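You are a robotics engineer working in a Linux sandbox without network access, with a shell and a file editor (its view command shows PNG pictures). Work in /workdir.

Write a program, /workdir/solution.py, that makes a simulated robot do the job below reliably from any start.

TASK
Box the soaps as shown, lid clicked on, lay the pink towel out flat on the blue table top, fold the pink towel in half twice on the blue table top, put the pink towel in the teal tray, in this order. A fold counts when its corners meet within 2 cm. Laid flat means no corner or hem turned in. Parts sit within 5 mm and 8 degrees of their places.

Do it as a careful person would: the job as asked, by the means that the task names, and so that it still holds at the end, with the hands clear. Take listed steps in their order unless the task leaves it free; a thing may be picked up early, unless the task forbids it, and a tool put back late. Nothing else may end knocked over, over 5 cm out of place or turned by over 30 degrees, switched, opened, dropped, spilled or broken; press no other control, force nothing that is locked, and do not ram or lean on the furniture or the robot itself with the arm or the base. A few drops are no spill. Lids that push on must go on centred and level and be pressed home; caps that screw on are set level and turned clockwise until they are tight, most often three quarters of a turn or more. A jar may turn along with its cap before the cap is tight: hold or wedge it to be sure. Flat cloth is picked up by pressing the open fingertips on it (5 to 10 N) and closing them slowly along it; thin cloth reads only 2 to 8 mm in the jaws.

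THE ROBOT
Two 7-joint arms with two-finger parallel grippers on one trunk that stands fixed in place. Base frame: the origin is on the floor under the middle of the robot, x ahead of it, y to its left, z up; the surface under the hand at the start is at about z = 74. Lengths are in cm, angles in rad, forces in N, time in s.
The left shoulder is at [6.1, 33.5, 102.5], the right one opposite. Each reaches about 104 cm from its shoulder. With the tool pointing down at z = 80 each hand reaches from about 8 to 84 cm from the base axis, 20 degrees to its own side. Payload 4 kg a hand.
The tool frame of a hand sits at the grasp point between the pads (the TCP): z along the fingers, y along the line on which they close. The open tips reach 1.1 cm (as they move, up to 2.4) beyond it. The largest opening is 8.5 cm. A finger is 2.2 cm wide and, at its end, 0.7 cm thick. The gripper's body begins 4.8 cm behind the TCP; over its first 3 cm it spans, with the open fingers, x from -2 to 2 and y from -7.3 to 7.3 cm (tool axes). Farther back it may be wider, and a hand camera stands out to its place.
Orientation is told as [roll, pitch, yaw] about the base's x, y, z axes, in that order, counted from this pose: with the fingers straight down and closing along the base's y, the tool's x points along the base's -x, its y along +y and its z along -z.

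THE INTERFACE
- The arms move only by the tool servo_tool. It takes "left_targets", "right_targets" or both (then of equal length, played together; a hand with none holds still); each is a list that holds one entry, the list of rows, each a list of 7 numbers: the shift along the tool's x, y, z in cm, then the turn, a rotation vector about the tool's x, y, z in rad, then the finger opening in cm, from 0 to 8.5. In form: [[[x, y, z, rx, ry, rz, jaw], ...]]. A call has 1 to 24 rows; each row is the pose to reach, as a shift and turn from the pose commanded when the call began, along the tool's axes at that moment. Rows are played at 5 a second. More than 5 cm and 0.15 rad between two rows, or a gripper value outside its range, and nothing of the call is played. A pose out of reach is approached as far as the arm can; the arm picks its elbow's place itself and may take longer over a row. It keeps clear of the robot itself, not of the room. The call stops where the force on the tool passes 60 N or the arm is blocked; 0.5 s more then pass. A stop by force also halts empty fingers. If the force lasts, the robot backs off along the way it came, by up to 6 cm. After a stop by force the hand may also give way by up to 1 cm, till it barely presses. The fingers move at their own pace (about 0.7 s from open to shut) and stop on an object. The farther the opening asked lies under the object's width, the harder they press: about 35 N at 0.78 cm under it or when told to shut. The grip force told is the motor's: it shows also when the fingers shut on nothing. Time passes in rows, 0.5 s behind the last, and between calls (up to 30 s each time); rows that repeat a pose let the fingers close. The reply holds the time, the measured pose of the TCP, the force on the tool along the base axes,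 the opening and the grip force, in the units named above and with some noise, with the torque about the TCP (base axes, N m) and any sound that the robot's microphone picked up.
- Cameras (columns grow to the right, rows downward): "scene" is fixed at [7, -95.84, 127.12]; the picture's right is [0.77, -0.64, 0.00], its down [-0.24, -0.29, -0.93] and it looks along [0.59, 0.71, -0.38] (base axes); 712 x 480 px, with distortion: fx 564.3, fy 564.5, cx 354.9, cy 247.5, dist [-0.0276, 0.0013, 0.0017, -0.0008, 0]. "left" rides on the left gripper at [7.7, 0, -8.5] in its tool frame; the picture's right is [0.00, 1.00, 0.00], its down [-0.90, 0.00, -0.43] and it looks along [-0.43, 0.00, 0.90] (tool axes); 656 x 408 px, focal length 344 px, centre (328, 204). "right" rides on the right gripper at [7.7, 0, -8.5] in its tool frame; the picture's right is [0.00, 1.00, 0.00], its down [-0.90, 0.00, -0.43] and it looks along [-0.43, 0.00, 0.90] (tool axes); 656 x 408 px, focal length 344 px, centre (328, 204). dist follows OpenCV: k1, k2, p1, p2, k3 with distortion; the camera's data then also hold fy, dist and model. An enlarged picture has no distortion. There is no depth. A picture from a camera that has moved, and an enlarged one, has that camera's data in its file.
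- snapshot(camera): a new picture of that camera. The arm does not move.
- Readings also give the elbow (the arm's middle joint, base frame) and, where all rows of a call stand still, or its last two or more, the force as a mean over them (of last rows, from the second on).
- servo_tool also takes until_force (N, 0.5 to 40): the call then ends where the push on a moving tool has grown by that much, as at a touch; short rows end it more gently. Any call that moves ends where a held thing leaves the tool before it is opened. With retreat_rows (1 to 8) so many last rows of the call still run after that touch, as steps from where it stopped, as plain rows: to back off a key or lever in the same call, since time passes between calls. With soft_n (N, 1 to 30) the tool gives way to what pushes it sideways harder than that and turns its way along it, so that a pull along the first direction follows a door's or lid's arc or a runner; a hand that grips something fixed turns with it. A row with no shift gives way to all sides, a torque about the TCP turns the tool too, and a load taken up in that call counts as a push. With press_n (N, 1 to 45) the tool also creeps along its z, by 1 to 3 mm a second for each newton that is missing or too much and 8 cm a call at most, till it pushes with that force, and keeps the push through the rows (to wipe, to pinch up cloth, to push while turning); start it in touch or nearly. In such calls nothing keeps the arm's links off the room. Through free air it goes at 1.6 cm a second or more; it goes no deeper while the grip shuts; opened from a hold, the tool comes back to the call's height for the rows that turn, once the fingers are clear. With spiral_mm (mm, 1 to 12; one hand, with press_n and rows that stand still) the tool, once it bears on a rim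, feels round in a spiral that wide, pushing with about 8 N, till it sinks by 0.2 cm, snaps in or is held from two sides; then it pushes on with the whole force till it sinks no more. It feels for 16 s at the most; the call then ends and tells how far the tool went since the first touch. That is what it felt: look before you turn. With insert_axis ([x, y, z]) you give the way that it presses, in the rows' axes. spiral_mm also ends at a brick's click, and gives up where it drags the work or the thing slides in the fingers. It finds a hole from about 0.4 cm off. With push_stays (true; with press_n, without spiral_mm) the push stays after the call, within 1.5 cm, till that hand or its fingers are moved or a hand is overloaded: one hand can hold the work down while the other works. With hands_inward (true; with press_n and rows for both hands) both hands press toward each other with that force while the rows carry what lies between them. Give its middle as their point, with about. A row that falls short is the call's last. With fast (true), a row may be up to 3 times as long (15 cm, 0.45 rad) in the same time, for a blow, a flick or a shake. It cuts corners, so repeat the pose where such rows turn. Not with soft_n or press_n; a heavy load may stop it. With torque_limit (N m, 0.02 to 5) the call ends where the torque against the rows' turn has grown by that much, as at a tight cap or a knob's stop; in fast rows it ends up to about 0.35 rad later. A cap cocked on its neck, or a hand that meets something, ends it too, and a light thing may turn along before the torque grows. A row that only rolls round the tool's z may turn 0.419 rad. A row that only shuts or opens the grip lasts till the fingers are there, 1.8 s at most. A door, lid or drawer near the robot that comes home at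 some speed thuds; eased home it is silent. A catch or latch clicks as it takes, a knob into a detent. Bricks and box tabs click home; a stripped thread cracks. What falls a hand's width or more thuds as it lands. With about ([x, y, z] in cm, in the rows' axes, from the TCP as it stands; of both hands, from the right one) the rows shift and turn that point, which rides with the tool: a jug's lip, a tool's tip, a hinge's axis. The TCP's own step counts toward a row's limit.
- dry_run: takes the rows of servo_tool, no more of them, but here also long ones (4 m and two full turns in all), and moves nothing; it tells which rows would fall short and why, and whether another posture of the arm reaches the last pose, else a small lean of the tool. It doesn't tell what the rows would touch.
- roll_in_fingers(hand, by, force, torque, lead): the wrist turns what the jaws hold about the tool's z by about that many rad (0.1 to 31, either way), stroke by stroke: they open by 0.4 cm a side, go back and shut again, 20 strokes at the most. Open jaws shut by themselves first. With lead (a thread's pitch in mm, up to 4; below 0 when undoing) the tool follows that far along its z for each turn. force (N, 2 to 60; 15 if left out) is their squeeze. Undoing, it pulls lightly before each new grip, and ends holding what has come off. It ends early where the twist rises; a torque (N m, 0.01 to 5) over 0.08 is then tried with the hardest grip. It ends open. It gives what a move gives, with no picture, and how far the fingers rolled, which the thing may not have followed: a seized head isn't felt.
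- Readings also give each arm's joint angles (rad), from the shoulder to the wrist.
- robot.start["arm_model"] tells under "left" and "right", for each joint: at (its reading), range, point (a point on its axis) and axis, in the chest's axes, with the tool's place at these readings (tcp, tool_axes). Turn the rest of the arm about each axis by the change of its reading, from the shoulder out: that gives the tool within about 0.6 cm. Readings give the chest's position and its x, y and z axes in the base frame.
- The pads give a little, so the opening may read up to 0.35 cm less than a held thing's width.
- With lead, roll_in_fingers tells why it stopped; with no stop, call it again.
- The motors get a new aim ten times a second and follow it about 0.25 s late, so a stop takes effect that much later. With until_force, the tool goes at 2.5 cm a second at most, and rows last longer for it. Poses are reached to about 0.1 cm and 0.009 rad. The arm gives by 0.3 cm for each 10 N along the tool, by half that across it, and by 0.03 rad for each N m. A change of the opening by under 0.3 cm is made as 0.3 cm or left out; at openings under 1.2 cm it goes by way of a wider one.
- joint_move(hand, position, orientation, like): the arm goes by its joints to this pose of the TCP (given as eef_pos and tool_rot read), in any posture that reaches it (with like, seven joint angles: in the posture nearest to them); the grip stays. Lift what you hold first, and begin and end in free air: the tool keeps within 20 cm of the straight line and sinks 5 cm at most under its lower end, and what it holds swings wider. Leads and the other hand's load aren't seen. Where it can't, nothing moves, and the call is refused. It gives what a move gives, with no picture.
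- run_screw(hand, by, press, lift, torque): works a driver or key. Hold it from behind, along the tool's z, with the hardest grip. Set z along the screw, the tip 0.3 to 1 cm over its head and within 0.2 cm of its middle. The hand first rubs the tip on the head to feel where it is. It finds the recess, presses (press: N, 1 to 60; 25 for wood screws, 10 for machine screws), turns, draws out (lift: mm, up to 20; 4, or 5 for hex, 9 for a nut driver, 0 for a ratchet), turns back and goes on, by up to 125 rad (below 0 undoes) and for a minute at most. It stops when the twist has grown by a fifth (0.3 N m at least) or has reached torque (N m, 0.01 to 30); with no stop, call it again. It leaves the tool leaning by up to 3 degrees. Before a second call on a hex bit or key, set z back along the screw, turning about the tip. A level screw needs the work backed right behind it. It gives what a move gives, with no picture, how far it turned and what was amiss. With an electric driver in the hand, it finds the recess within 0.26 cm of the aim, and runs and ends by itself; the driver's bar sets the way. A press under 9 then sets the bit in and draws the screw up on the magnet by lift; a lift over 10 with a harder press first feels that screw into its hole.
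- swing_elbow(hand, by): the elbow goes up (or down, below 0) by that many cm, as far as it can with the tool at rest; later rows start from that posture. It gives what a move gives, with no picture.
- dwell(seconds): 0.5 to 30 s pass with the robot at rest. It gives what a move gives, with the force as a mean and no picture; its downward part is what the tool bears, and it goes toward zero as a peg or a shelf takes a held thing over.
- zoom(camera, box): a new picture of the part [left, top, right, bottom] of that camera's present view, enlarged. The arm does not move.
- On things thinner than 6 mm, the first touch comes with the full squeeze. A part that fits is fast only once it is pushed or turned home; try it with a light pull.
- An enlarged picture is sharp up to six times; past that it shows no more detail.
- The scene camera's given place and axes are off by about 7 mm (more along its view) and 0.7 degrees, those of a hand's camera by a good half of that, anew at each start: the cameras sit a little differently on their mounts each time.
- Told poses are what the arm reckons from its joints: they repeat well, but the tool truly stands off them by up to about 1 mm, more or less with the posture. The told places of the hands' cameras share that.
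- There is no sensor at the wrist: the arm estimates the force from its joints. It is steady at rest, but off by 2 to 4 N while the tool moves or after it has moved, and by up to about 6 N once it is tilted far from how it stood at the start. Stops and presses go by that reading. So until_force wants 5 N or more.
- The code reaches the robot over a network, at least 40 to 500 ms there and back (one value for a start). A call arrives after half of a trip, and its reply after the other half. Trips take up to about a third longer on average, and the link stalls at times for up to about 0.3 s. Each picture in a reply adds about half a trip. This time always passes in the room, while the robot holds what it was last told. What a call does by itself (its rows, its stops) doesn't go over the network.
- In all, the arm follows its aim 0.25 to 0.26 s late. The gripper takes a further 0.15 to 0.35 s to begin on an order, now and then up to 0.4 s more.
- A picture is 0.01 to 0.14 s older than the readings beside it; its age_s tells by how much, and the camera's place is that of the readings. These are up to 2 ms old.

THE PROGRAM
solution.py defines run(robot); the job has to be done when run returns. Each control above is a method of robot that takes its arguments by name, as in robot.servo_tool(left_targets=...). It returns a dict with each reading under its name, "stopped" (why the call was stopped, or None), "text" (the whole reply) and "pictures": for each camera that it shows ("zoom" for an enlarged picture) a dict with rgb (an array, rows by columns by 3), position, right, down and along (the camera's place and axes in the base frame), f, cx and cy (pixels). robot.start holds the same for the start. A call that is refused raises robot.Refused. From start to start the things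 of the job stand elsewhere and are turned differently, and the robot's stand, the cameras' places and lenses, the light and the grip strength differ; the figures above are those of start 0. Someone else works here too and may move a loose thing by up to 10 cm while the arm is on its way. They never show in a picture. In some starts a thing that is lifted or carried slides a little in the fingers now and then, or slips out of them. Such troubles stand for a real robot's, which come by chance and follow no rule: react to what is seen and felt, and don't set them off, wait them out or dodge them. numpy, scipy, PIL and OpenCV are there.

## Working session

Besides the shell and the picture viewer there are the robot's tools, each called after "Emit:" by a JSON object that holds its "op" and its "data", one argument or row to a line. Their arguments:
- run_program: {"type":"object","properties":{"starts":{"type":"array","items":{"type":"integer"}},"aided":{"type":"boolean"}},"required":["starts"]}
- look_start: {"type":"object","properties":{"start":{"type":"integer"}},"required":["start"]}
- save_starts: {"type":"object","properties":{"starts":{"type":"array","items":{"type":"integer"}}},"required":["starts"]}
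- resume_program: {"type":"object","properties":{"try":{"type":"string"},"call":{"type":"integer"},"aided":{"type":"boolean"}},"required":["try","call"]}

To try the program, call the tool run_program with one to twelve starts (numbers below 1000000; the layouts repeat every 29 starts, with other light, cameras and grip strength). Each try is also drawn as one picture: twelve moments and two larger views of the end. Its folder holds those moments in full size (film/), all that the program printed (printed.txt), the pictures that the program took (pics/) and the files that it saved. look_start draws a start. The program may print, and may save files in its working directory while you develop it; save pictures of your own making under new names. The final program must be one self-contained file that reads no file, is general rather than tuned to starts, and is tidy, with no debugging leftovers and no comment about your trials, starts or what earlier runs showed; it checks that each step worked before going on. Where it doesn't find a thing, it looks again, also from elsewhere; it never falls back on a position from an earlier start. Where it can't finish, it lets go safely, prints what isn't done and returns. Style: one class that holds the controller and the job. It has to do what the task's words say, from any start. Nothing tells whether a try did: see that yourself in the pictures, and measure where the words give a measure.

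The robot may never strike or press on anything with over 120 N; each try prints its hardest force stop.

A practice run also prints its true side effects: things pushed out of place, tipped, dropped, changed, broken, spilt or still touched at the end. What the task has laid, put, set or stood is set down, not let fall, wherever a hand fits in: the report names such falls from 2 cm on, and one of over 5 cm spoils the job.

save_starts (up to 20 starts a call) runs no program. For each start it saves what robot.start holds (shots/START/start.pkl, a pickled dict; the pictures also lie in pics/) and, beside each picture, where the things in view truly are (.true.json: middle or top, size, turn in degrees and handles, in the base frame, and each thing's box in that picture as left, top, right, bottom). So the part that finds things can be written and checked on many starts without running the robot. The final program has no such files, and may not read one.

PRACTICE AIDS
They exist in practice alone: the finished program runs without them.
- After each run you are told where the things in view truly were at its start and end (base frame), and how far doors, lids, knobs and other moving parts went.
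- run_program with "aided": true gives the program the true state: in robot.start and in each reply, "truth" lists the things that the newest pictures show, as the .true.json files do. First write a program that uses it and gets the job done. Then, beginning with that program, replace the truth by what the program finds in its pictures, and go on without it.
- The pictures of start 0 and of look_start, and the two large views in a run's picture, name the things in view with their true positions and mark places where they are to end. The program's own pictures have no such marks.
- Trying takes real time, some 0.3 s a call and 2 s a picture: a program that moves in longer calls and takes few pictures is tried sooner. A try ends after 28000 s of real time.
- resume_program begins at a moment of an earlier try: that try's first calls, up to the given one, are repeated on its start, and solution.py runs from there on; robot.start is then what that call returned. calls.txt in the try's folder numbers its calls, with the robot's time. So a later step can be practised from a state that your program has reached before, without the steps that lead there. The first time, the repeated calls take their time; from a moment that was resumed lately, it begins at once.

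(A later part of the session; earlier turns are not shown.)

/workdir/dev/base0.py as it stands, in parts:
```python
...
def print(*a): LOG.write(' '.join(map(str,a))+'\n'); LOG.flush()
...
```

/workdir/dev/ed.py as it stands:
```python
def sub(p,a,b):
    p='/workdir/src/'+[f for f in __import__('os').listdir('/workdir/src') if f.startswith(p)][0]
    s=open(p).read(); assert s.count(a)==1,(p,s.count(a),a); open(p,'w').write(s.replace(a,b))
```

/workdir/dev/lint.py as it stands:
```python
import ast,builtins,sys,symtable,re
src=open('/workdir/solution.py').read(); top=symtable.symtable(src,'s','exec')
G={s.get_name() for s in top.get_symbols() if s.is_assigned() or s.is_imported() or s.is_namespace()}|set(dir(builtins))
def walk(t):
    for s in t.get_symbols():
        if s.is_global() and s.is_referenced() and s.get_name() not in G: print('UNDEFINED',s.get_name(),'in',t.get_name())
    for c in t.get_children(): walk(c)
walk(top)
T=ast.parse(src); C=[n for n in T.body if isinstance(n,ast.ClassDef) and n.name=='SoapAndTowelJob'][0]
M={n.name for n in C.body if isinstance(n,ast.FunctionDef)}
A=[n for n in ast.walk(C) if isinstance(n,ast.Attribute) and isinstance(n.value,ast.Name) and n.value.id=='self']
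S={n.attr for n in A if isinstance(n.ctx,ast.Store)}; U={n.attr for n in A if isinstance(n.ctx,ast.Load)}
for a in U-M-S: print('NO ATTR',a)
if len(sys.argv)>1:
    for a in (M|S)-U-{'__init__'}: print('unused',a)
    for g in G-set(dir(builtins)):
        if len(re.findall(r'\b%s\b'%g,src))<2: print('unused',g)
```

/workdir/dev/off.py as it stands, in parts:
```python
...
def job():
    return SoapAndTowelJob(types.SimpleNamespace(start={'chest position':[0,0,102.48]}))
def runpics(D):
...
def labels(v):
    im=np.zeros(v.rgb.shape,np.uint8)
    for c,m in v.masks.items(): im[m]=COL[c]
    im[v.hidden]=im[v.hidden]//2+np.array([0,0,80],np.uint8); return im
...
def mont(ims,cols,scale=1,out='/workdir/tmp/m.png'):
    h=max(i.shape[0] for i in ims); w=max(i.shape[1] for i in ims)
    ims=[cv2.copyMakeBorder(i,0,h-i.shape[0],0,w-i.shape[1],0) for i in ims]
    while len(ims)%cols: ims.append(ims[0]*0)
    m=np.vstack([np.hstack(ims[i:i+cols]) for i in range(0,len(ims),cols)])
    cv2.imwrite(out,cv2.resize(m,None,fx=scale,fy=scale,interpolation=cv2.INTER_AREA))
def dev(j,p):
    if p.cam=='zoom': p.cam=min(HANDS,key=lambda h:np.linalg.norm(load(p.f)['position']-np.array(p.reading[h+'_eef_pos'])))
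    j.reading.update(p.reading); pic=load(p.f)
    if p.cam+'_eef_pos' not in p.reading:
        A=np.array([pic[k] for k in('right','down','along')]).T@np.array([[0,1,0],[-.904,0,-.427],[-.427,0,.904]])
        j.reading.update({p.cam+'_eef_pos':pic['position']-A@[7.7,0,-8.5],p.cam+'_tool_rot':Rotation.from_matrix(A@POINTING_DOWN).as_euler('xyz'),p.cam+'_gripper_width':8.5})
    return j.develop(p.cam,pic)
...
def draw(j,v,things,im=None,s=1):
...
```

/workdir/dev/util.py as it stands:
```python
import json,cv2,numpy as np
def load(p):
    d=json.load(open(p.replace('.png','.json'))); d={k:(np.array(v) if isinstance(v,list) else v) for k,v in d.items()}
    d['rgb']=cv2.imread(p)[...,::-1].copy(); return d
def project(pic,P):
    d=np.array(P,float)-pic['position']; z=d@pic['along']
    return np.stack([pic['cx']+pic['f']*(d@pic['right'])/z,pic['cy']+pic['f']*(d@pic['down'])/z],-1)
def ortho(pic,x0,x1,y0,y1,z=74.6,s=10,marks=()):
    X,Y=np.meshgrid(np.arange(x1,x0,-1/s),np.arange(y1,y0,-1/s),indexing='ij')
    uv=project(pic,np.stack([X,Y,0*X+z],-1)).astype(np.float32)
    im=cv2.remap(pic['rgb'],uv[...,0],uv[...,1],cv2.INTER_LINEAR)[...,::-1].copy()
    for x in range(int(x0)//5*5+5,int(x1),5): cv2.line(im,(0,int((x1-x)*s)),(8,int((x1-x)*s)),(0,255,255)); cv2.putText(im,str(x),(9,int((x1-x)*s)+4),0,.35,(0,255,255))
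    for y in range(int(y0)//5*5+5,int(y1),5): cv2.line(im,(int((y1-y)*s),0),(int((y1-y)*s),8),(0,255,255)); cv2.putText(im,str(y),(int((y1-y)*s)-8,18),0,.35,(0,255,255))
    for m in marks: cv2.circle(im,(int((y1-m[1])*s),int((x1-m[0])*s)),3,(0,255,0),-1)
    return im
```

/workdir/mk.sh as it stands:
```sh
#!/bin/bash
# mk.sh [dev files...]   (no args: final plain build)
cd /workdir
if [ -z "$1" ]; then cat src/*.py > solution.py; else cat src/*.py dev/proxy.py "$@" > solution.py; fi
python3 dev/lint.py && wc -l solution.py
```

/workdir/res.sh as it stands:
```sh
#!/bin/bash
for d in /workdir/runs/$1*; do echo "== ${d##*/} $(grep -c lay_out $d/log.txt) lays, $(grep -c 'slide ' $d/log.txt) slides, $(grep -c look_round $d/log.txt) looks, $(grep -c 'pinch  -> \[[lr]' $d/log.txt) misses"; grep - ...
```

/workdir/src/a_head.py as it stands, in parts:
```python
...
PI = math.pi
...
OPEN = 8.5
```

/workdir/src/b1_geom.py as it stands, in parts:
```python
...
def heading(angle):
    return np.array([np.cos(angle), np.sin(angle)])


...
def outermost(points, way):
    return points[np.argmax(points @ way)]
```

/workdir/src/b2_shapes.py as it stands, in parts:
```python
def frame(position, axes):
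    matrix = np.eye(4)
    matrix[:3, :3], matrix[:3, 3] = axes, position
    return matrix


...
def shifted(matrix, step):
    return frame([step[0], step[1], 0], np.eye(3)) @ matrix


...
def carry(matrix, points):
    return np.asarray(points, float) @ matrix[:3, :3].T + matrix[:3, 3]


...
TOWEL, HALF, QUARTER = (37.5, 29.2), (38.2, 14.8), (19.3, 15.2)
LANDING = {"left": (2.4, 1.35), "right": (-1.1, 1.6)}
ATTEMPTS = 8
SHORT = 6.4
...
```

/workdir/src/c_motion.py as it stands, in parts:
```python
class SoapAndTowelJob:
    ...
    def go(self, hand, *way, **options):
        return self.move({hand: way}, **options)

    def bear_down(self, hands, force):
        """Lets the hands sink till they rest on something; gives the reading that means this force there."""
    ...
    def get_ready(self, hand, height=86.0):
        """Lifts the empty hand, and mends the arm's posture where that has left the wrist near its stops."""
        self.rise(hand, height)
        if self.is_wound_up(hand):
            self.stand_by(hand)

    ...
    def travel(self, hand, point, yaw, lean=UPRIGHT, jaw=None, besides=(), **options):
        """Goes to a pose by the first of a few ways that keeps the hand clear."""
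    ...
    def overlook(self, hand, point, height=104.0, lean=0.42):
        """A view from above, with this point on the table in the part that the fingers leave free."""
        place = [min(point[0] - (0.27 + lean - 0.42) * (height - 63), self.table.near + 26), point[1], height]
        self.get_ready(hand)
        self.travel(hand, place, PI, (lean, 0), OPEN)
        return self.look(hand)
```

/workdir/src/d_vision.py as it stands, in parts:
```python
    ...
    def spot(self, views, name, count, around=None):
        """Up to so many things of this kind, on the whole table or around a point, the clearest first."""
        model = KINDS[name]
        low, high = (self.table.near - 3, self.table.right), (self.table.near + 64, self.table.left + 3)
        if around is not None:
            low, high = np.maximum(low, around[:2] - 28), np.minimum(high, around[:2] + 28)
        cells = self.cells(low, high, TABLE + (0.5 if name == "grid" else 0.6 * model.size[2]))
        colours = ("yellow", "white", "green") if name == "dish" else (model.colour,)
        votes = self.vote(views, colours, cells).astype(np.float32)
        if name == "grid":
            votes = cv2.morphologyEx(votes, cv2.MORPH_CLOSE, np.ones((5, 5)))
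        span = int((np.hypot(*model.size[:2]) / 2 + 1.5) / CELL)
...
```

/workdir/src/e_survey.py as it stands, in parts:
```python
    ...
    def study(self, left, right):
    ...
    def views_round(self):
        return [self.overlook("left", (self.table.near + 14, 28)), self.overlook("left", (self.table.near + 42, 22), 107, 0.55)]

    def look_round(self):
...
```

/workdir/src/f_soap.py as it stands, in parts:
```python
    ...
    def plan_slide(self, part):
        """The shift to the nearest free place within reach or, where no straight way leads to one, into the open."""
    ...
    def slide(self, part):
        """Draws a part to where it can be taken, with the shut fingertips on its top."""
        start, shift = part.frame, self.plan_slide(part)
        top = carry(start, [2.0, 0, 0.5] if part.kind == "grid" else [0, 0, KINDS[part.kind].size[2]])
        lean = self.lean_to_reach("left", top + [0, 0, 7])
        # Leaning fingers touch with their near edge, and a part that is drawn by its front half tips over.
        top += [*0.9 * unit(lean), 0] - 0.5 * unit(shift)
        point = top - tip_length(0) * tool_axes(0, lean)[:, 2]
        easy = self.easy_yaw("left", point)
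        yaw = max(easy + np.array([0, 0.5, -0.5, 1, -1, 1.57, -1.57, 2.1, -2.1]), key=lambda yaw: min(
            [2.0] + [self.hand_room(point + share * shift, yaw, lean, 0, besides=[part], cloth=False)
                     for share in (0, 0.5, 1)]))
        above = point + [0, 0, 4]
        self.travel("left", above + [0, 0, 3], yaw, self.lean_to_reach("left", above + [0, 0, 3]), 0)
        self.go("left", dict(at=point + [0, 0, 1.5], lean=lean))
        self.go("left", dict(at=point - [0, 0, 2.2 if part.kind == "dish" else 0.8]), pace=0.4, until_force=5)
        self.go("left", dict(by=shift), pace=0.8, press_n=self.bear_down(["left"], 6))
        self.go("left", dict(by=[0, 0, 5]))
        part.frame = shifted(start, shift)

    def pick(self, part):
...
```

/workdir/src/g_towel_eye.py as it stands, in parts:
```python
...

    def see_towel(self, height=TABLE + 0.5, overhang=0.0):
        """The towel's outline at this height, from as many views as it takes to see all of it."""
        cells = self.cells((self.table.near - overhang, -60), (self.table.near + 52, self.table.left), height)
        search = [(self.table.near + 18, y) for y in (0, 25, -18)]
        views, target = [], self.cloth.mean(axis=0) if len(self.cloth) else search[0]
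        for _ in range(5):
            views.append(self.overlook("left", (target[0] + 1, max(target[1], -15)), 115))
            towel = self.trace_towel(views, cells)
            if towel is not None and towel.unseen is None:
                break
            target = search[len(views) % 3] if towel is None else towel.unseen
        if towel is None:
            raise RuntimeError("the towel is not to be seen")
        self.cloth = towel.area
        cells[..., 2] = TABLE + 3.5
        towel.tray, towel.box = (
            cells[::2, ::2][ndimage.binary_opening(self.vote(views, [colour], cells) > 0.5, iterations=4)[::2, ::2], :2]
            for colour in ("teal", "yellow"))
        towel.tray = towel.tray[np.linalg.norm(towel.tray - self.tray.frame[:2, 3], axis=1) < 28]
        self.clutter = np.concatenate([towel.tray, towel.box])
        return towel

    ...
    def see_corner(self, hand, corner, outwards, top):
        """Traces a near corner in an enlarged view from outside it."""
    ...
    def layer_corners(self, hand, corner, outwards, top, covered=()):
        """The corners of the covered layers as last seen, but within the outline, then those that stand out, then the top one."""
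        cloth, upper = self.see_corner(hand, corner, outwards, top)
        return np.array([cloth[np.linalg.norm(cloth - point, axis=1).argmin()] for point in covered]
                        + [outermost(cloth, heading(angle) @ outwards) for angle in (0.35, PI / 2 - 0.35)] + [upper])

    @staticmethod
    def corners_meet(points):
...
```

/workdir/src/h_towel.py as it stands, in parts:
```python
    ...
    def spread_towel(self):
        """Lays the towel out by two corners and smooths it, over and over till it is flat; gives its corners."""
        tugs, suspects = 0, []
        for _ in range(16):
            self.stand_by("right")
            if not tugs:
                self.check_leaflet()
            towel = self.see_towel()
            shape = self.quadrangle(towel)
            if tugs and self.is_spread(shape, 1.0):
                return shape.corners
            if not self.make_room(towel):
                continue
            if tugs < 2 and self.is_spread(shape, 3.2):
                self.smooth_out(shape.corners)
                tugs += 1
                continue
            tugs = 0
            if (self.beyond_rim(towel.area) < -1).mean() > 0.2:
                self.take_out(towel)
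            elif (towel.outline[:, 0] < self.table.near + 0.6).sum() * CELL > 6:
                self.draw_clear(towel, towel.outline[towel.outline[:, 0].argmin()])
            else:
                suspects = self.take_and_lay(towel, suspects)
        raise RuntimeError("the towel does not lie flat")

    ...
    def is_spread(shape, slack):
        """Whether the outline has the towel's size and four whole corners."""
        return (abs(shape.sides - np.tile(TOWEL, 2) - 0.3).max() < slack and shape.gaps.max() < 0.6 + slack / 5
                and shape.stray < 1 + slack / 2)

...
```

View /workdir/tmp/m.png

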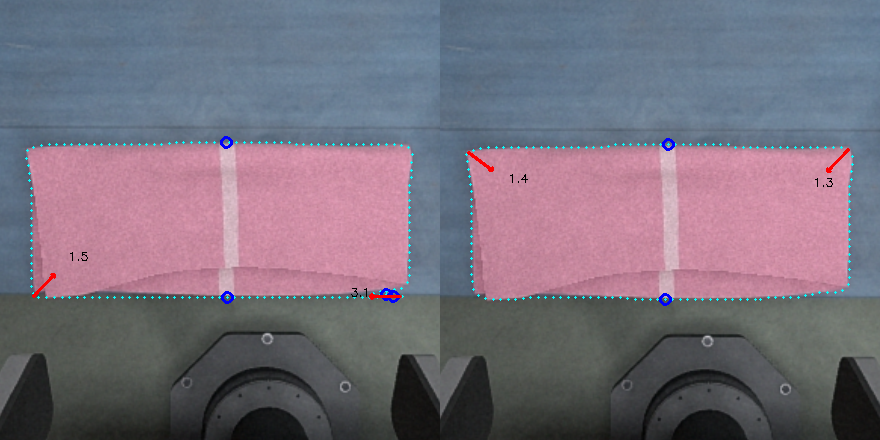

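```bash
cd /workdir; cat > tmp/e.py <<'E'
exec(open('/workdir/dev/ed.py').read())
sub('b2','(2.4, 1.35)','(2.1, 1.45)')
sub('b2','ATTEMPTS = 8','ATTEMPTS = 10')
sub('c_','''        place = [min(point[0] - (0.27 + lean - 0.42) * (height - 63), self.table.near + 26), point[1], height]
        self.get_ready(hand)
        self.travel(hand, place, PI, (lean, 0), OPEN)
''','''        x = point[0] - (lean - 0.15) * (height - 63)
        too_far = max(x - self.table.near - 26, 0)
        self.get_ready(hand)
        self.travel(hand, [x - too_far, point[1], height], PI, (lean + min(too_far / 55, 0.3), 0), OPEN)
''')
sub('d_','self.table.near + 64,','self.table.near + 68,')
sub('e_','''        return [self.overlook("left", (self.table.near + 14, 28)), self.overlook("left", (self.table.near + 42, 22), 107, 0.55)]
''','''        return [self.overlook("left", (self.table.near + x, y), height, lean)
                for x, y, height, lean in ((14, 28, 104, 0.42), (40, 22, 107, 0.55), (56, 36, 107, 0.55))]
''')
sub('f_','''        self.go("left", dict(at=point - [0, 0, 2.2 if part.kind == "dish" else 0.8]), pace=0.4, until_force=5)
        self.go("left", dict(by=shift), pace=0.8, press_n=self.bear_down(["left"], 6))
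        self.go("left", dict(by=[0, 0, 5]))
        part.frame = shifted(start, shift)
''','''        touched = not self.go("left", dict(at=point - [0, 0, 2.2 if part.kind == "dish" else 0.8]), pace=0.4, until_force=5)
        if touched:
            self.go("left", dict(by=shift), pace=0.8, press_n=self.bear_down(["left"], 6))
            part.frame = shifted(part.frame, shift)
        self.go("left", dict(by=[0, 0, 5]))
''')
sub('f_','''        start, shift = part.frame, self.plan_slide(part)
        top = carry(start,''','''        shift = self.plan_slide(part)
        top = carry(part.frame,''')
sub('g_','overhang=0.0','overhang=3.0')
sub('g_','''        cloth, upper = self.see_corner(hand, corner, outwards, top)
        return np.array([cloth[np.linalg.norm(cloth - point, axis=1).argmin()] for point in covered]
                        + [outermost(cloth, heading(angle) @ outwards) for angle in (0.35, PI / 2 - 0.35)] + [upper])
''','''        cloth, upper = self.see_corner(hand, corner, outwards, top)
        near = np.vstack([cloth[np.linalg.norm(cloth - upper, axis=1) < 3.5], upper])
        return np.array([cloth[np.linalg.norm(cloth - point, axis=1).argmin()] for point in covered]
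                        + [outermost(near, heading(angle) @ outwards) for angle in (0.35, PI / 2 - 0.35)] + [upper])
''')
sub('h_','if tugs and self.is_spread(shape, 1.0):','if tugs and self.is_spread(shape, 1.0) and shape.corners[:, 0].min() > self.table.near - 0.3:')
E
python3 tmp/e.py; cat > dev/h_one.py <<'E'
ATTEMPTS=2
E
./mk.sh dev/full.py dev/h_one.py
```

```text
1804 solution.py
```

Emit:
{"op": "run_program", "data": {
  "starts": [7,4,5,6,12,14,15,13,8,11,31,30],
  "aided": true
}}

```text
start 7: the program ran to its end; ended at 642 s after 286 calls; force stops 0; side effects: none; picture: runs/054_start7/film.png
truly, at the start (base frame, cm): soap dish middle [58.5, 30.8, 75.1], turned -96.0 degrees; drain grid middle [48.9, 22.8, 75.4], turned -98.0 degrees; green soap middle [40.9, 37.2, 75.2], turned 11.0 degrees; green soap middle [39.8, 9.8, 75.2], turned -95.0 degrees; soap dish lid middle [81.4, 30.8, 75.4], turned -63.0 degrees; pink towel middle [53.1, -2.7, 76.0], its own corners [[62.4, -0.2, 74.4], [57.2, -12.0, 74.3], [58.2, -15.5, 75.3], [49.7, 8.7, 75.0]], 28% lying open; blue table top top [69.2, 2.0, 74.0], turned -90.0 degrees; towel tray top [50.3, -30.6, 74.4], turned -83.0 degrees; teal tray middle [50.3, -30.6, 75.7], turned -83.0 degrees; leaflet middle [85.2, -2.2, 87.3], turned -80.0 degrees
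truly, at the end (base frame, cm): soap dish middle [51.3, 36.5, 75.1], turned 180.0 degrees; soap dish lid middle [51.3, 36.5, 76.6], turned 0.0 degrees; pink towel middle [49.6, -30.1, 75.9], its own corners [[40.9, -23.6, 77.2], [40.2, -24.3, 74.7], [40.2, -23.9, 75.3], [40.3, -24.1, 75.9]], 25% lying open; blue table top top [69.2, 2.0, 74.0], turned -90.0 degrees; towel tray top [50.3, -30.6, 74.4], turned -83.0 degrees; teal tray middle [50.3, -30.6, 75.7], turned -83.0 degrees

start 4: the program ran to its end; ended at 491 s after 244 calls; force stops 0; side effects: none; picture: runs/054_start4/film.png
truly, at the start (base frame, cm): soap dish middle [58.4, 38.5, 75.1], turned 85.0 degrees; drain grid middle [48.0, 31.6, 75.4], turned -75.0 degrees; green soap middle [50.4, 18.1, 75.2], turned 6.0 degrees; green soap middle [42.3, 6.9, 75.2], turned -55.0 degrees; soap dish lid middle [78.7, 24.5, 75.4], turned -73.0 degrees; pink towel middle [49.7, -5.9, 76.0], its own corners [[57.9, 0.1, 74.5], [56.3, -13.7, 74.3], [58.8, -17.5, 74.8], [40.4, 3.7, 75.0]], 32% lying open; blue table top top [69.2, -3.0, 74.0], turned -90.0 degrees; towel tray top [53.1, -41.2, 74.4], turned -63.0 degrees; leaflet middle [84.2, -10.6, 87.3], turned -82.0 degrees; teal tray middle [53.1, -41.2, 75.7], turned -63.0 degrees
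truly, at the end (base frame, cm): soap dish middle [58.5, 38.5, 75.1], turned 85.0 degrees; soap dish lid middle [58.5, 38.5, 76.6], turned 85.0 degrees; pink towel middle [52.5, -41.9, 75.6], its own corners [[42.7, -37.5, 76.7], [42.2, -38.1, 74.7], [42.1, -38.2, 75.3], [41.9, -37.9, 75.8]], 27% lying open; towel tray top [53.1, -41.2, 74.4], turned -63.0 degrees; teal tray middle [53.1, -41.2, 75.7], turned -63.0 degrees

start 5: the program ran to its end; ended at 618 s after 273 calls; force stops 0; side effects: none; picture: runs/054_start5/film.png
truly, at the start (base frame, cm): soap dish middle [69.2, 38.5, 75.1], turned -84.0 degrees; drain grid middle [53.7, 24.1, 75.4], turned -86.0 degrees; green soap middle [45.1, 32.1, 75.2], turned -138.0 degrees; green soap middle [63.8, 22.3, 75.2], turned -166.0 degrees; soap dish lid middle [81.0, 22.6, 75.4], turned 102.0 degrees; pink towel middle [58.2, -5.1, 76.1], its own corners [[67.8, -2.4, 74.3], [62.2, -14.2, 74.3], [61.4, -19.4, 74.5], [54.4, 6.9, 75.8]], 31% lying open; blue table top top [74.2, -3.0, 74.0], turned -90.0 degrees; towel tray top [67.6, -31.6, 74.4], turned -93.0 degrees
truly, at the end (base frame, cm): soap dish middle [69.2, 38.5, 75.1], turned -85.0 degrees; soap dish lid middle [69.2, 38.5, 76.6], turned 95.0 degrees; pink towel middle [67.2, -31.4, 75.7], its own corners [[59.2, -23.4, 75.8], [59.2, -23.7, 75.3], [59.5, -23.8, 74.7], [60.0, -23.4, 76.9]], 26% lying open; towel tray top [67.6, -31.6, 74.4], turned -93.0 degrees; teal tray middle [67.6, -31.6, 75.7], turned -93.0 degrees

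start 6: the program ran to its end; ended at 486 s after 253 calls; force stops 0; side effects: none; picture: runs/054_start6/film.png
truly, at the start (base frame, cm): soap dish middle [57.6, 24.2, 75.1], turned -101.0 degrees; drain grid middle [45.4, 24.2, 75.4], turned -96.0 degrees; green soap middle [41.5, 36.2, 75.2], turned 97.0 degrees; green soap middle [38.6, 26.1, 75.2], turned 96.0 degrees; soap dish lid middle [71.3, 29.7, 75.4], turned -132.0 degrees; pink towel middle [57.8, -6.4, 76.2], its own corners [[67.4, -3.8, 74.5], [61.8, -15.5, 74.3], [61.1, -20.6, 74.5], [54.7, 5.4, 76.2]], 30% lying open; blue table top top [69.2, -3.0, 74.0], turned -90.0 degrees; towel tray top [54.0, -41.7, 74.4], turned -60.0 degrees; leaflet middle [85.7, -1.6, 87.3], turned -85.0 degrees; teal tray middle [54.0, -41.7, 75.7], turned -60.0 degrees
truly, at the end (base frame, cm): soap dish middle [51.2, 35.8, 75.1], turned 180.0 degrees; soap dish lid middle [51.2, 35.8, 76.6], turned 180.0 degrees; pink towel middle [53.1, -41.6, 75.6], its own corners [[43.1, -38.4, 76.8], [42.3, -39.4, 74.7], [42.3, -38.9, 75.2], [41.6, -39.5, 75.8]], 26% lying open; blue table top top [69.2, -3.0, 74.0], turned -90.0 degrees; towel tray top [53.8, -41.7, 74.4], turned -60.0 degrees; teal tray middle [53.8, -41.7, 75.7], turned -60.0 degrees

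start 12: the program ran to its end; ended at 599 s after 302 calls; force stops 0; side effects: none; picture: runs/054_start12/film.png
truly, at the start (base frame, cm): soap dish middle [65.5, 40.0, 75.1], turned -88.0 degrees; drain grid middle [49.5, 37.3, 75.4], turned -93.0 degrees; green soap middle [52.3, 54.3, 75.2], turned 109.0 degrees; green soap middle [46.6, 25.6, 75.2], turned 39.0 degrees; soap dish lid middle [76.7, 45.8, 75.4], turned 78.0 degrees; pink towel middle [58.8, 10.5, 76.1], its own corners [[67.1, 15.8, 74.3], [63.0, 2.2, 74.3], [64.7, -2.4, 76.2], [53.7, 20.8, 75.6]], 29% lying open; blue table top top [74.2, 7.0, 74.0], turned -90.0 degrees; towel tray top [59.9, -27.5, 74.4], turned -116.0 degrees; teal tray middle [59.9, -27.5, 75.7], turned -116.0 degrees
truly, at the end (base frame, cm): soap dish middle [56.3, 42.5, 75.1], turned 179.0 degrees; soap dish lid middle [56.3, 42.5, 76.6], turned -1.0 degrees; pink towel middle [59.7, -27.0, 75.8], its own corners [[55.1, -16.7, 76.0], [54.3, -18.0, 75.5], [54.8, -17.2, 74.7], [56.5, -17.1, 76.4]], 26% lying open; blue table top top [74.2, 7.0, 74.0], turned -90.0 degrees; towel tray top [59.6, -27.8, 74.4], turned -115.0 degrees; teal tray middle [59.6, -27.8, 75.7], turned -115.0 degrees; orange tub middle [51.2, -75.5, 76.0], turned -90.0 degrees

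start 14: the program ran to its end; ended at 841 s after 394 calls; force stops 0; side effects: none; picture: runs/054_start14/film.png
truly, at the start (base frame, cm): soap dish middle [56.3, 9.5, 75.1], turned -4.0 degrees; drain grid middle [61.5, 23.7, 75.4], turned -128.0 degrees; green soap middle [43.5, 27.2, 75.2], turned -32.0 degrees; green soap middle [48.8, -5.3, 75.2], turned 148.0 degrees; soap dish lid middle [77.7, 17.8, 75.4], turned -94.0 degrees; pink towel middle [57.8, -16.5, 76.1], its own corners [[66.7, -13.1, 74.3], [61.8, -25.7, 74.3], [61.2, -31.3, 74.3], [54.6, -4.7, 74.9]], 30% lying open; blue table top top [74.2, -13.0, 74.0], turned -90.0 degrees; towel tray top [58.6, -43.1, 74.4], turned -95.0 degrees; teal tray middle [58.6, -43.1, 75.7], turned -95.0 degrees
truly, at the end (base frame, cm): soap dish middle [56.4, 35.9, 75.1], turned 0.0 degrees; soap dish lid middle [56.4, 35.9, 76.6], turned 0.0 degrees; pink towel middle [58.0, -42.5, 75.5], its own corners [[51.6, -34.3, 76.9], [50.7, -34.3, 74.7], [50.2, -34.1, 75.2], [49.7, -33.9, 75.8]], 27% lying open; blue table top top [74.2, -13.0, 74.0], turned -90.0 degrees; towel tray top [57.8, -42.9, 74.4], turned -95.0 degrees; teal tray middle [57.8, -42.9, 75.7], turned -95.0 degrees

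start 15: the program ran to its end; ended at 719 s after 337 calls; force stops 0; side effects: none; picture: runs/054_start15/film.png
truly, at the start (base frame, cm): soap dish middle [57.9, 23.0, 75.1], turned 24.0 degrees; drain grid middle [51.9, 37.1, 75.4], turned 162.0 degrees; green soap middle [43.8, 51.2, 75.2], turned -14.0 degrees; green soap middle [44.0, 18.6, 75.2], turned -168.0 degrees; soap dish lid middle [77.2, 27.8, 75.4], turned 21.0 degrees; pink towel middle [50.8, -2.3, 76.1], its own corners [[60.6, -3.9, 74.3], [50.2, -12.1, 74.3], [48.0, -16.4, 75.5], [53.6, 7.9, 75.7]], 30% lying open; blue table top top [64.2, 2.0, 74.0], turned -90.0 degrees; towel tray top [47.6, -31.7, 74.4], turned -102.0 degrees; leaflet middle [76.7, -6.0, 87.3], turned -87.0 degrees; teal tray middle [47.6, -31.7, 75.7], turned -102.0 degrees
truly, at the end (base frame, cm): soap dish middle [46.1, 36.6, 75.1], turned 0.0 degrees; soap dish lid middle [46.1, 36.6, 76.6], turned 0.0 degrees; pink towel middle [55.7, 6.2, 74.9], its own corners [[38.1, 15.7, 74.3], [63.8, -9.9, 76.4], [60.6, -10.6, 76.2], [57.0, 26.1, 75.1]], 52% lying open; blue table top top [64.2, 2.0, 74.0], turned -90.0 degrees; towel tray top [47.6, -31.7, 74.4], turned -102.0 degrees; teal tray middle [47.6, -31.7, 75.7], turned -102.0 degrees
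Stopped: the towel's corners do not stay together
Not done: fold the towel in half twice; put the towel in the tray

start 13: the program ran to its end; ended at 48 s after 17 calls; force stops 0; side effects: none; picture: runs/054_start13/film.png
truly, at the start (base frame, cm): soap dish middle [62.5, 23.9, 75.1], turned -101.0 degrees; drain grid middle [48.4, 24.2, 75.4], turned 166.0 degrees; green soap middle [59.7, 48.0, 75.2], turned 130.0 degrees; green soap middle [51.1, 11.3, 75.2], turned -124.0 degrees; soap dish lid middle [78.3, 20.3, 75.4], turned 176.0 degrees; pink towel middle [64.1, -8.7, 76.0], its own corners [[73.6, -7.5, 74.3], [65.8, -18.4, 74.3], [63.7, -23.9, 75.8], [63.4, 3.9, 74.9]], 31% lying open; blue table top top [74.2, -3.0, 74.0], turned -90.0 degrees; towel tray top [63.3, -38.4, 74.4], turned -83.0 degrees
truly, at the end (base frame, cm): soap dish middle [62.5, 23.9, 75.1], turned -101.0 degrees; drain grid middle [48.4, 24.2, 75.4], turned 166.0 degrees; green soap middle [59.7, 48.0, 75.2], turned 130.0 degrees; green soap middle [51.1, 11.3, 75.2], turned -124.0 degrees; soap dish lid middle [78.3, 20.3, 75.4], turned 176.0 degrees; pink towel middle [64.1, -8.7, 76.0], its own corners [[73.6, -7.5, 74.3], [65.8, -18.4, 74.3], [63.7, -23.9, 75.8], [63.4, 3.9, 74.9]], 31% lying open; blue table top top [74.2, -3.0, 74.0], turned -90.0 degrees; towel tray top [63.3, -38.4, 74.4], turned -83.0 degrees; teal tray middle [63.3, -38.4, 75.7], turned -83.0 degrees
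Stopped: the soap dish or the tray is not to be seen
Not done: box the soaps; lay the towel out flat; fold the towel in half twice; put the towel in the tray

start 8: the program ran to its end; ended at 850 s after 429 calls; force stops 0; side effects: none; picture: runs/054_start8/film.png
truly, at the start (base frame, cm): soap dish middle [64.7, 16.7, 75.1], turned -110.0 degrees; drain grid middle [47.4, 12.8, 75.4], turned -106.0 degrees; green soap middle [48.8, 39.4, 75.2], turned 11.0 degrees; green soap middle [45.4, 25.0, 75.2], turned 14.0 degrees; soap dish lid middle [79.1, 26.0, 75.4], turned 171.0 degrees; pink towel middle [65.5, -3.2, 76.0], its own corners [[74.9, -1.0, 74.3], [68.0, -12.8, 74.3], [67.7, -17.7, 74.7], [63.3, 8.5, 74.9]], 30% lying open; blue table top top [74.2, -8.0, 74.0], turned -90.0 degrees; towel tray top [58.3, -42.7, 74.4], turned -115.0 degrees
truly, at the end (base frame, cm): soap dish middle [56.1, 35.8, 75.1], turned 179.0 degrees; soap dish lid middle [56.1, 35.8, 76.6], turned 180.0 degrees; pink towel middle [57.6, -41.8, 75.6], its own corners [[53.3, -31.5, 76.3], [53.3, -31.1, 75.8], [53.5, -31.9, 74.7], [53.6, -32.2, 76.8]], 26% lying open; blue table top top [74.2, -8.0, 74.0], turned -90.0 degrees; towel tray top [58.1, -42.6, 74.4], turned -115.0 degrees; teal tray middle [58.1, -42.6, 75.7], turned -115.0 degrees

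start 11: the program ran to its end; ended at 667 s after 285 calls; force stops 0; side effects: none; picture: runs/054_start11/film.png
truly, at the start (base frame, cm): soap dish middle [60.9, 15.8, 75.1], turned -97.0 degrees; drain grid middle [46.0, 26.1, 75.4], turned 18.0 degrees; green soap middle [45.5, 39.0, 75.2], turned 147.0 degrees; green soap middle [43.2, -2.3, 75.2], turned 178.0 degrees; soap dish lid middle [74.9, 26.3, 75.4], turned -100.0 degrees; pink towel middle [54.2, -11.9, 76.1], its own corners [[63.7, -10.1, 75.6], [55.9, -21.5, 74.3], [53.7, -26.7, 76.0], [53.6, 0.3, 75.0]], 29% lying open; blue table top top [69.2, -8.0, 74.0], turned -90.0 degrees; towel tray top [60.9, -46.4, 74.4], turned -91.0 degrees
truly, at the end (base frame, cm): soap dish middle [51.2, 35.8, 75.1], turned 0.0 degrees; soap dish lid middle [51.2, 35.8, 76.6], turned 0.0 degrees; pink towel middle [60.8, -45.4, 75.8], its own corners [[52.7, -38.0, 76.0], [52.7, -38.0, 75.4], [52.4, -37.8, 74.7], [53.2, -38.1, 76.7]], 25% lying open; blue table top top [69.2, -8.0, 74.0], turned -90.0 degrees; towel tray top [60.9, -46.4, 74.4], turned -91.0 degrees; teal tray middle [60.9, -46.4, 75.7], turned -91.0 degrees

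start 31: the program ran to its end; ended at 510 s after 272 calls; force stops 0; side effects: none; picture: runs/054_start31/film.png
truly, at the start (base frame, cm): soap dish middle [45.6, 23.1, 75.1], turned 164.0 degrees; drain grid middle [48.5, 53.4, 75.4], turned 160.0 degrees; green soap middle [42.5, 37.0, 75.2], turned 148.0 degrees; green soap middle [72.8, 21.1, 75.2], turned -159.0 degrees; soap dish lid middle [64.9, 33.4, 75.4], turned 123.0 degrees; pink towel middle [56.8, 1.5, 76.0], its own corners [[64.8, 7.8, 75.7], [63.7, -6.0, 74.3], [64.3, -11.8, 74.3], [49.7, 12.5, 75.6]], 33% lying open; blue table top top [64.2, 2.0, 74.0], turned -90.0 degrees; towel tray top [51.9, -36.7, 74.4], turned -105.0 degrees
truly, at the end (base frame, cm): soap dish middle [46.4, 35.7, 75.1], turned 179.0 degrees; soap dish lid middle [46.4, 35.7, 76.6], turned 180.0 degrees; pink towel middle [51.4, -36.2, 75.6], its own corners [[46.9, -26.5, 76.7], [46.0, -27.0, 74.7], [46.6, -26.6, 75.1], [45.3, -26.1, 75.5]], 26% lying open; towel tray top [51.7, -36.7, 74.4], turned -105.0 degrees; teal tray middle [51.7, -36.7, 75.7], turned -105.0 degrees

start 30: the program ran to its end; ended at 723 s after 454 calls; force stops 0; side effects: none; picture: runs/054_start30/film.png
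truly, at the start (base frame, cm): soap dish middle [56.1, 25.8, 75.1], turned -96.0 degrees; drain grid middle [42.2, 26.0, 75.4], turned -92.0 degrees; green soap middle [53.3, 43.9, 75.2], turned 16.0 degrees; green soap middle [38.7, 14.7, 75.2], turned -88.0 degrees; soap dish lid middle [82.7, 34.6, 75.4], turned -15.0 degrees; pink towel middle [54.7, -5.5, 76.1], its own corners [[64.4, -7.6, 74.3], [53.4, -15.1, 74.3], [51.0, -19.2, 76.3], [58.3, 4.1, 75.9]], 31% lying open; blue table top top [69.2, -3.0, 74.0], turned -90.0 degrees; towel tray top [56.4, -33.2, 74.4], turned -73.0 degrees; teal tray middle [56.4, -33.2, 75.7], turned -73.0 degrees; leaflet middle [80.6, 6.1, 87.3], turned -96.0 degrees
truly, at the end (base frame, cm): soap dish middle [51.5, 35.6, 75.1], turned 0.0 degrees; soap dish lid middle [51.5, 35.6, 76.6], turned -180.0 degrees; pink towel middle [54.6, -5.5, 76.1], its own corners [[64.1, -7.8, 74.4], [53.4, -15.1, 74.3], [51.0, -19.2, 76.3], [58.3, 4.1, 76.0]], 31% lying open; towel tray top [56.4, -33.2, 74.4], turned -73.0 degrees; teal tray middle [56.4, -33.2, 75.7], turned -73.0 degrees
Stopped: the towel does not lie flat
Not done: lay the towel out flat; fold the towel in half twice; put the towel in the tray
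```

```bash
cd /workdir; ./res.sh 054
```

```text
== 054_start11 2 lays, 0 slides, 1 looks, 0 misses
FLAT open 1.00 top 74.80 t 436
HALF True gaps [0.9,0.3] est [1.1,0.4] L,R [[-0.3,-0.9],[0.3,0.0]] crept [[0.2,-0.1],[0.6,-0.2]]
QUARTER True gap 1.03 est [1.3] o/u/l [[-0.9,-0.4],[-0.1,-0.4],[-0.1,-0.3]] z [2.1,1.5,0.9,0.3]
FINAL True gap 0.85 est [1.0] o/u/l [[-0.8,-0.3],[-0.3,-0.2],[-0.3,-0.2]] z [2.7,2.0,1.4,0.7]
  area 0.94 lean 0.60 rim [-2.9,-2.9,-2.7,-3.0]
END 05:38:54 666.70 964 steps 4
== 054_start12 2 lays, 1 slides, 0 looks, 0 misses
FLAT open 1.00 top 74.70 t 403
HALF True gaps [1.3,1.1] est [1.4,1.2] L,R [[-0.9,-1.0],[1.1,-0.1]] crept [[0.5,0.0],[0.3,-0.2]]
QUARTER True gap 1.92 est [1.8] o/u/l [[-1.6,-0.1],[-0.0,-0.1],[0.1,-1.0]] z [2.1,1.5,1.0,0.3]
FINAL True gap 2.38 est [1.5] o/u/l [[-1.5,0.8],[-0.1,0.6],[0.1,-0.9]] z [2.4,2.0,1.5,0.7]
  area 0.95 lean 0.60 rim [-2.9,-4.2,-3.5,-2.7]
END 05:38:36 598.70 864 steps 4
== 054_start13 0 lays, 0 slides, 0 looks, 0 misses
END 05:23:15 48.20 57 steps 0
== 054_start14 3 lays, 1 slides, 0 looks, 0 misses
FLAT open 1.00 top 74.80 t 342
HALF False gaps [1.5,0.5] est [1.9] L,R [[0.2,-1.5],[0.4,-0.3]] crept [[-0.9,-0.7],[0.6,-0.7]]
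FLAT open 1.00 top 74.50 t 626
HALF True gaps [1.2,0.9] est [1.5,0.9] L,R [[-0.7,-1.0],[-0.1,-0.9]] crept [[0.5,0.3],[0.6,-0.3]]
QUARTER True gap 1.71 est [1.8] o/u/l [[-0.2,-0.8],[1.4,-0.1],[0.8,0.1]] z [2.5,1.3,0.8,0.3]
FINAL True gap 1.94 est [1.8] o/u/l [[-0.9,0.1],[1.0,0.3],[0.5,0.2]] z [2.9,1.8,1.2,0.7]
  area 0.98 lean 0.60 rim [-3.2,-3.2,-3.1,-2.9]
END 05:44:30 840.70 1332 steps 4
== 054_start15 1 lays, 1 slides, 0 looks, 0 misses
FLAT open 1.00 top 74.90 t 371
HALF True gaps [0.9,0.8] est [1.2,0.9] L,R [[0.1,-0.9],[-0.8,0.0]] crept [[0.6,-0.5],[1.3,-0.7]]
QUARTER False gap 2.06 est [2.1] o/u/l [[-0.6,-0.2],[1.2,-0.6],[-0.1,1.0]] z [2.3,1.2,0.8,0.3]
FLAT open 1.00 top 74.70 t 612
HALF False gaps [1.0,2.2] est [1.2,2.6] L,R [[-0.2,-1.0],[-2.1,0.6]] crept [[-0.2,0.1],[0.0,0.0]]
END 05:41:12 719.20 1057 steps 2
== 054_start30 0 lays, 3 slides, 1 looks, 0 misses
END 05:35:56 723.20 739 steps 1
== 054_start31 1 lays, 0 slides, 1 looks, 0 misses
FLAT open 1.00 top 75.40 t 313
HALF True gaps [1.4,0.4] est [1.8,0.4] L,R [[-0.2,-1.4],[-0.4,0.0]] crept [[0.2,0.3],[-0.3,0.0]]
QUARTER True gap 1.33 est [1.4] o/u/l [[-0.3,-0.1],[1.0,0.2],[-0.0,0.4]] z [2.3,1.3,0.8,0.3]
FINAL True gap 1.65 est [1.6] o/u/l [[-0.7,0.7],[0.9,0.7],[-0.5,0.5]] z [2.7,1.5,1.1,0.7]
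  area 0.96 lean 0.46 rim [-2.5,-3.3,-2.7,-2.6]
END 05:36:46 509.50 750 steps 4
== 054_start4 1 lays, 2 slides, 0 looks, 0 misses
FLAT open 1.00 top 74.90 t 285
HALF True gaps [1.2,0.4] est [1.6,0.3] L,R [[-0.5,-1.1],[0.2,-0.3]] crept [[0.0,0.3],[0.4,-0.0]]
QUARTER True gap 1.02 est [1.0] o/u/l [[-0.5,-0.4],[0.5,-0.2],[0.3,-0.1]] z [2.3,1.4,0.8,0.3]
FINAL True gap 0.92 est [0.8] o/u/l [[-0.7,0.3],[0.2,0.3],[0.1,-0.0]] z [2.7,1.8,1.3,0.7]
  area 0.94 lean 0.50 rim [-3.1,-3.4,-3.4,-3.1]
END 05:35:22 490.70 784 steps 4
== 054_start5 2 lays, 1 slides, 1 looks, 0 misses
FLAT open 0.99 top 74.90 t 407
HALF True gaps [0.7,0.1] est [1.2,0.3] L,R [[-0.3,-0.6],[0.1,-0.1]] crept [[-0.2,-0.1],[0.2,0.0]]
QUARTER True gap 1.12 est [1.5] o/u/l [[-1.0,-0.1],[0.1,0.1],[0.1,-0.0]] z [2.6,1.4,0.9,0.3]
FINAL True gap 0.85 est [0.7] o/u/l [[-0.5,0.4],[0.3,0.4],[0.3,0.1]] z [2.9,1.8,1.3,0.7]
  area 0.95 lean 0.60 rim [-3.2,-3.5,-3.6,-3.1]
END 05:38:36 618.10 958 steps 4
== 054_start6 1 lays, 0 slides, 0 looks, 0 misses
FLAT open 0.99 top 75.10 t 294
HALF True gaps [0.9,0.1] est [1.1,0.4] L,R [[-0.5,-0.7],[-0.1,0.0]] crept [[-0.4,0.0],[0.4,-0.0]]
QUARTER True gap 1.60 est [1.6] o/u/l [[-0.7,-0.5],[0.9,-0.4],[-0.0,0.2]] z [2.2,1.3,0.9,0.3]
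FINAL True gap 1.86 est [1.7] o/u/l [[-1.2,0.4],[0.7,0.3],[-0.3,0.4]] z [2.8,1.8,1.2,0.7]
  area 0.95 lean 0.53 rim [-2.7,-3.1,-2.7,-2.9]
END 05:36:32 486.00 766 steps 4
== 054_start7 1 lays, 1 slides, 1 looks, 0 misses
FLAT open 1.00 top 74.80 t 412
HALF True gaps [1.6,0.2] est [1.8,0.6] L,R [[-0.4,-1.5],[-0.2,-0.1]] crept [[-0.3,-0.2],[0.3,-0.2]]
QUARTER True gap 0.61 est [0.8] o/u/l [[-0.3,-0.2],[0.3,-0.1],[0.1,0.2]] z [2.4,1.4,0.9,0.3]
FINAL True gap 0.99 est [1.0] o/u/l [[-0.8,0.6],[-0.1,0.2],[-0.1,0.4]] z [3.2,1.9,1.3,0.7]
  area 0.89 lean 0.40 rim [-2.9,-3.5,-3.1,-3.3]
END 05:37:46 642.30 910 steps 4
== 054_start8 5 lays, 1 slides, 0 looks, 0 misses
FLAT open 1.00 top 74.70 t 407
HALF False gaps [1.4,0.3] est [1.9] L,R [[-0.4,-1.3],[0.3,-0.1]] crept [[0.1,0.1],[0.2,0.2]]
FLAT open 1.00 top 75.00 t 653
HALF True gaps [0.9,0.5] est [1.0,0.6] L,R [[-0.6,-0.7],[-0.3,-0.4]] crept [[0.1,0.4],[0.6,-0.0]]
QUARTER True gap 1.56 est [1.5] o/u/l [[-0.6,-0.5],[0.5,-0.1],[0.5,0.6]] z [2.2,1.6,1.2,0.3]
FINAL True gap 1.14 est [1.0] o/u/l [[-0.2,-0.2],[0.3,0.3],[0.5,0.6]] z [2.8,2.3,1.8,0.7]
  area 0.95 lean 0.60 rim [-3.2,-2.8,-3.4,-3.7]
END 05:46:29 849.80 1368 steps 4
```

```bash
cd /workdir; grep -v "^ *TRUE\|quadrangle\|see_towel" runs/054_start30/log.txt | cut -c1-170 | head -50; cat > tmp/a.py <<'E'
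exec(open('/workdir/dev/off.py').read())
P=runpics('/workdir/runs/054_start13'); j=job(); j.leaflet=None
print([(p.n,p.cam) for p in P])
L=[dev(j,p) for p in P if p.cam=='left' and p.n>0 and p.n<12]; R=[dev(j,p) for p in P if p.cam=='right' and p.n>0]
L=[dev(j,p) for p in P if p.cam=='left' and p.n>0]
try: j.study(L,R)
except Exception as e: print(e)
print(j.table,j.leaflet[:3,3],j.dish,[(t.kind,t.frame[:2,3]) for t in j.loose],j.spot(R,'tray',1))
mont([draw(j,v,[]) for v in L+R]+[labels(v) for v in R],4,0.6)
E
python3 tmp/a.py
```

```text
#1 9s settle_posture left [44,26.00,104] -> None 
#2 17s settle_posture right [44,-26.00,104] -> None 
#33 81s install grid [0,0,0.40] -> None 
#48 108s install soap [3.30,0,0.90] -> None 
#63 137s install soap [-3.30,0,0.90] -> None 
 #74 161s slide lid(73.95,34.70,74.00 y165.2 t0 m1.00 v1.00) -> None 
 #96 200s look_round  -> None 
 #110 233s slide lid(65.51,30.74,74.00 y81.2 t0 m1.00 v0.74) -> None 
 #124 266s slide lid(65.08,31.52,74.00 y85.3 t0 m0.69 v0.74) -> None 
   ! #140 {'heard': 'snap'}
#142 308s install lid [0,0,1.20] -> None 
DUMP boxed call 142
 #181 376s park_box  -> None 
#181 376s make_room towel -> False lane 4.0 near 34.5 far 64.8 
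 #199 400s park_box  -> None 
#199 400s make_room towel -> False lane 4.0 near 34.5 far 64.8 
 #217 422s park_box  -> None 
#217 422s make_room towel -> False lane 4.0 near 34.5 far 64.8 
 #235 443s park_box  -> None 
#235 443s make_room towel -> False lane 4.0 near 34.5 far 64.8 
 #253 465s park_box  -> None 
#253 465s make_room towel -> False lane 4.0 near 34.5 far 64.8 
 #271 487s park_box  -> None 
#271 487s make_room towel -> False lane 4.0 near 34.5 far 64.8 
 #289 512s park_box  -> None 
#289 512s make_room towel -> False lane 4.0 near 34.5 far 64.8 
 #307 534s park_box  -> None 
#307 534s make_room towel -> False lane 4.0 near 34.5 far 64.8 
 #325 558s park_box  -> None 
#325 558s make_room towel -> False lane 4.0 near 34.5 far 64.8 
 #343 580s park_box  -> None 
#343 580s make_room towel -> False lane 4.0 near 34.5 far 64.8 
 #361 604s park_box  -> None 
#361 604s make_room towel -> False lane 4.0 near 34.5 far 64.8 
 #379 628s park_box  -> None 
#379 628s make_room towel -> False lane 4.0 near 34.5 far 64.8 
 #397 652s park_box  -> None 
#397 652s make_room towel -> False lane 4.0 near 34.5 far 64.8 
 #415 673s park_box  -> None 
#415 673s make_room towel -> False lane 4.0 near 34.5 far 64.8 
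 #433 696s park_box  -> None 
#433 696s make_room towel -> False lane 4.0 near 34.5 far 64.8 
 #451 719s park_box  -> None 
#451 719s make_room towel -> False lane 4.0 near 34.5 far 64.8 
DUMP end call 454
END 05:35:56 723.20 739 steps 1
[(0, 'left'), (0, 'right'), (0, 'scene'), (4, 'left'), (5, 'right'), (7, 'left'), (8, 'right'), (11, 'left'), (12, 'right'), (14, 'left'), (15, 'right')]
the soap dish or the tray is not to be seen
namespace(near=np.float64(39.5), left=np.float64(57.75), right=np.float64(-67.5)) [81.   -7.75 74.  ] None [('grid', array([48.65792094, 25.16250236])), ('soap', array([59.8497184 , 48.97460074])), ('soap', array([51.31044079, 12.46653189])), ('lid', array([78.57319602, 20.2926446 ]))] [namespace(kind='tray', frame=array([[ -0.12069962,  -0.99268908,   0.        ,  63.38439845],
       [  0.99268908,  -0.12069962,   0.        , -38.62389713],
       [  0.        ,   0.        ,   1.        ,  74.        ],
       [  0.        ,   0.        ,   0.        ,   1.        ]]), match=0.9981851179673321, visible=0.6444444444444445)]
```

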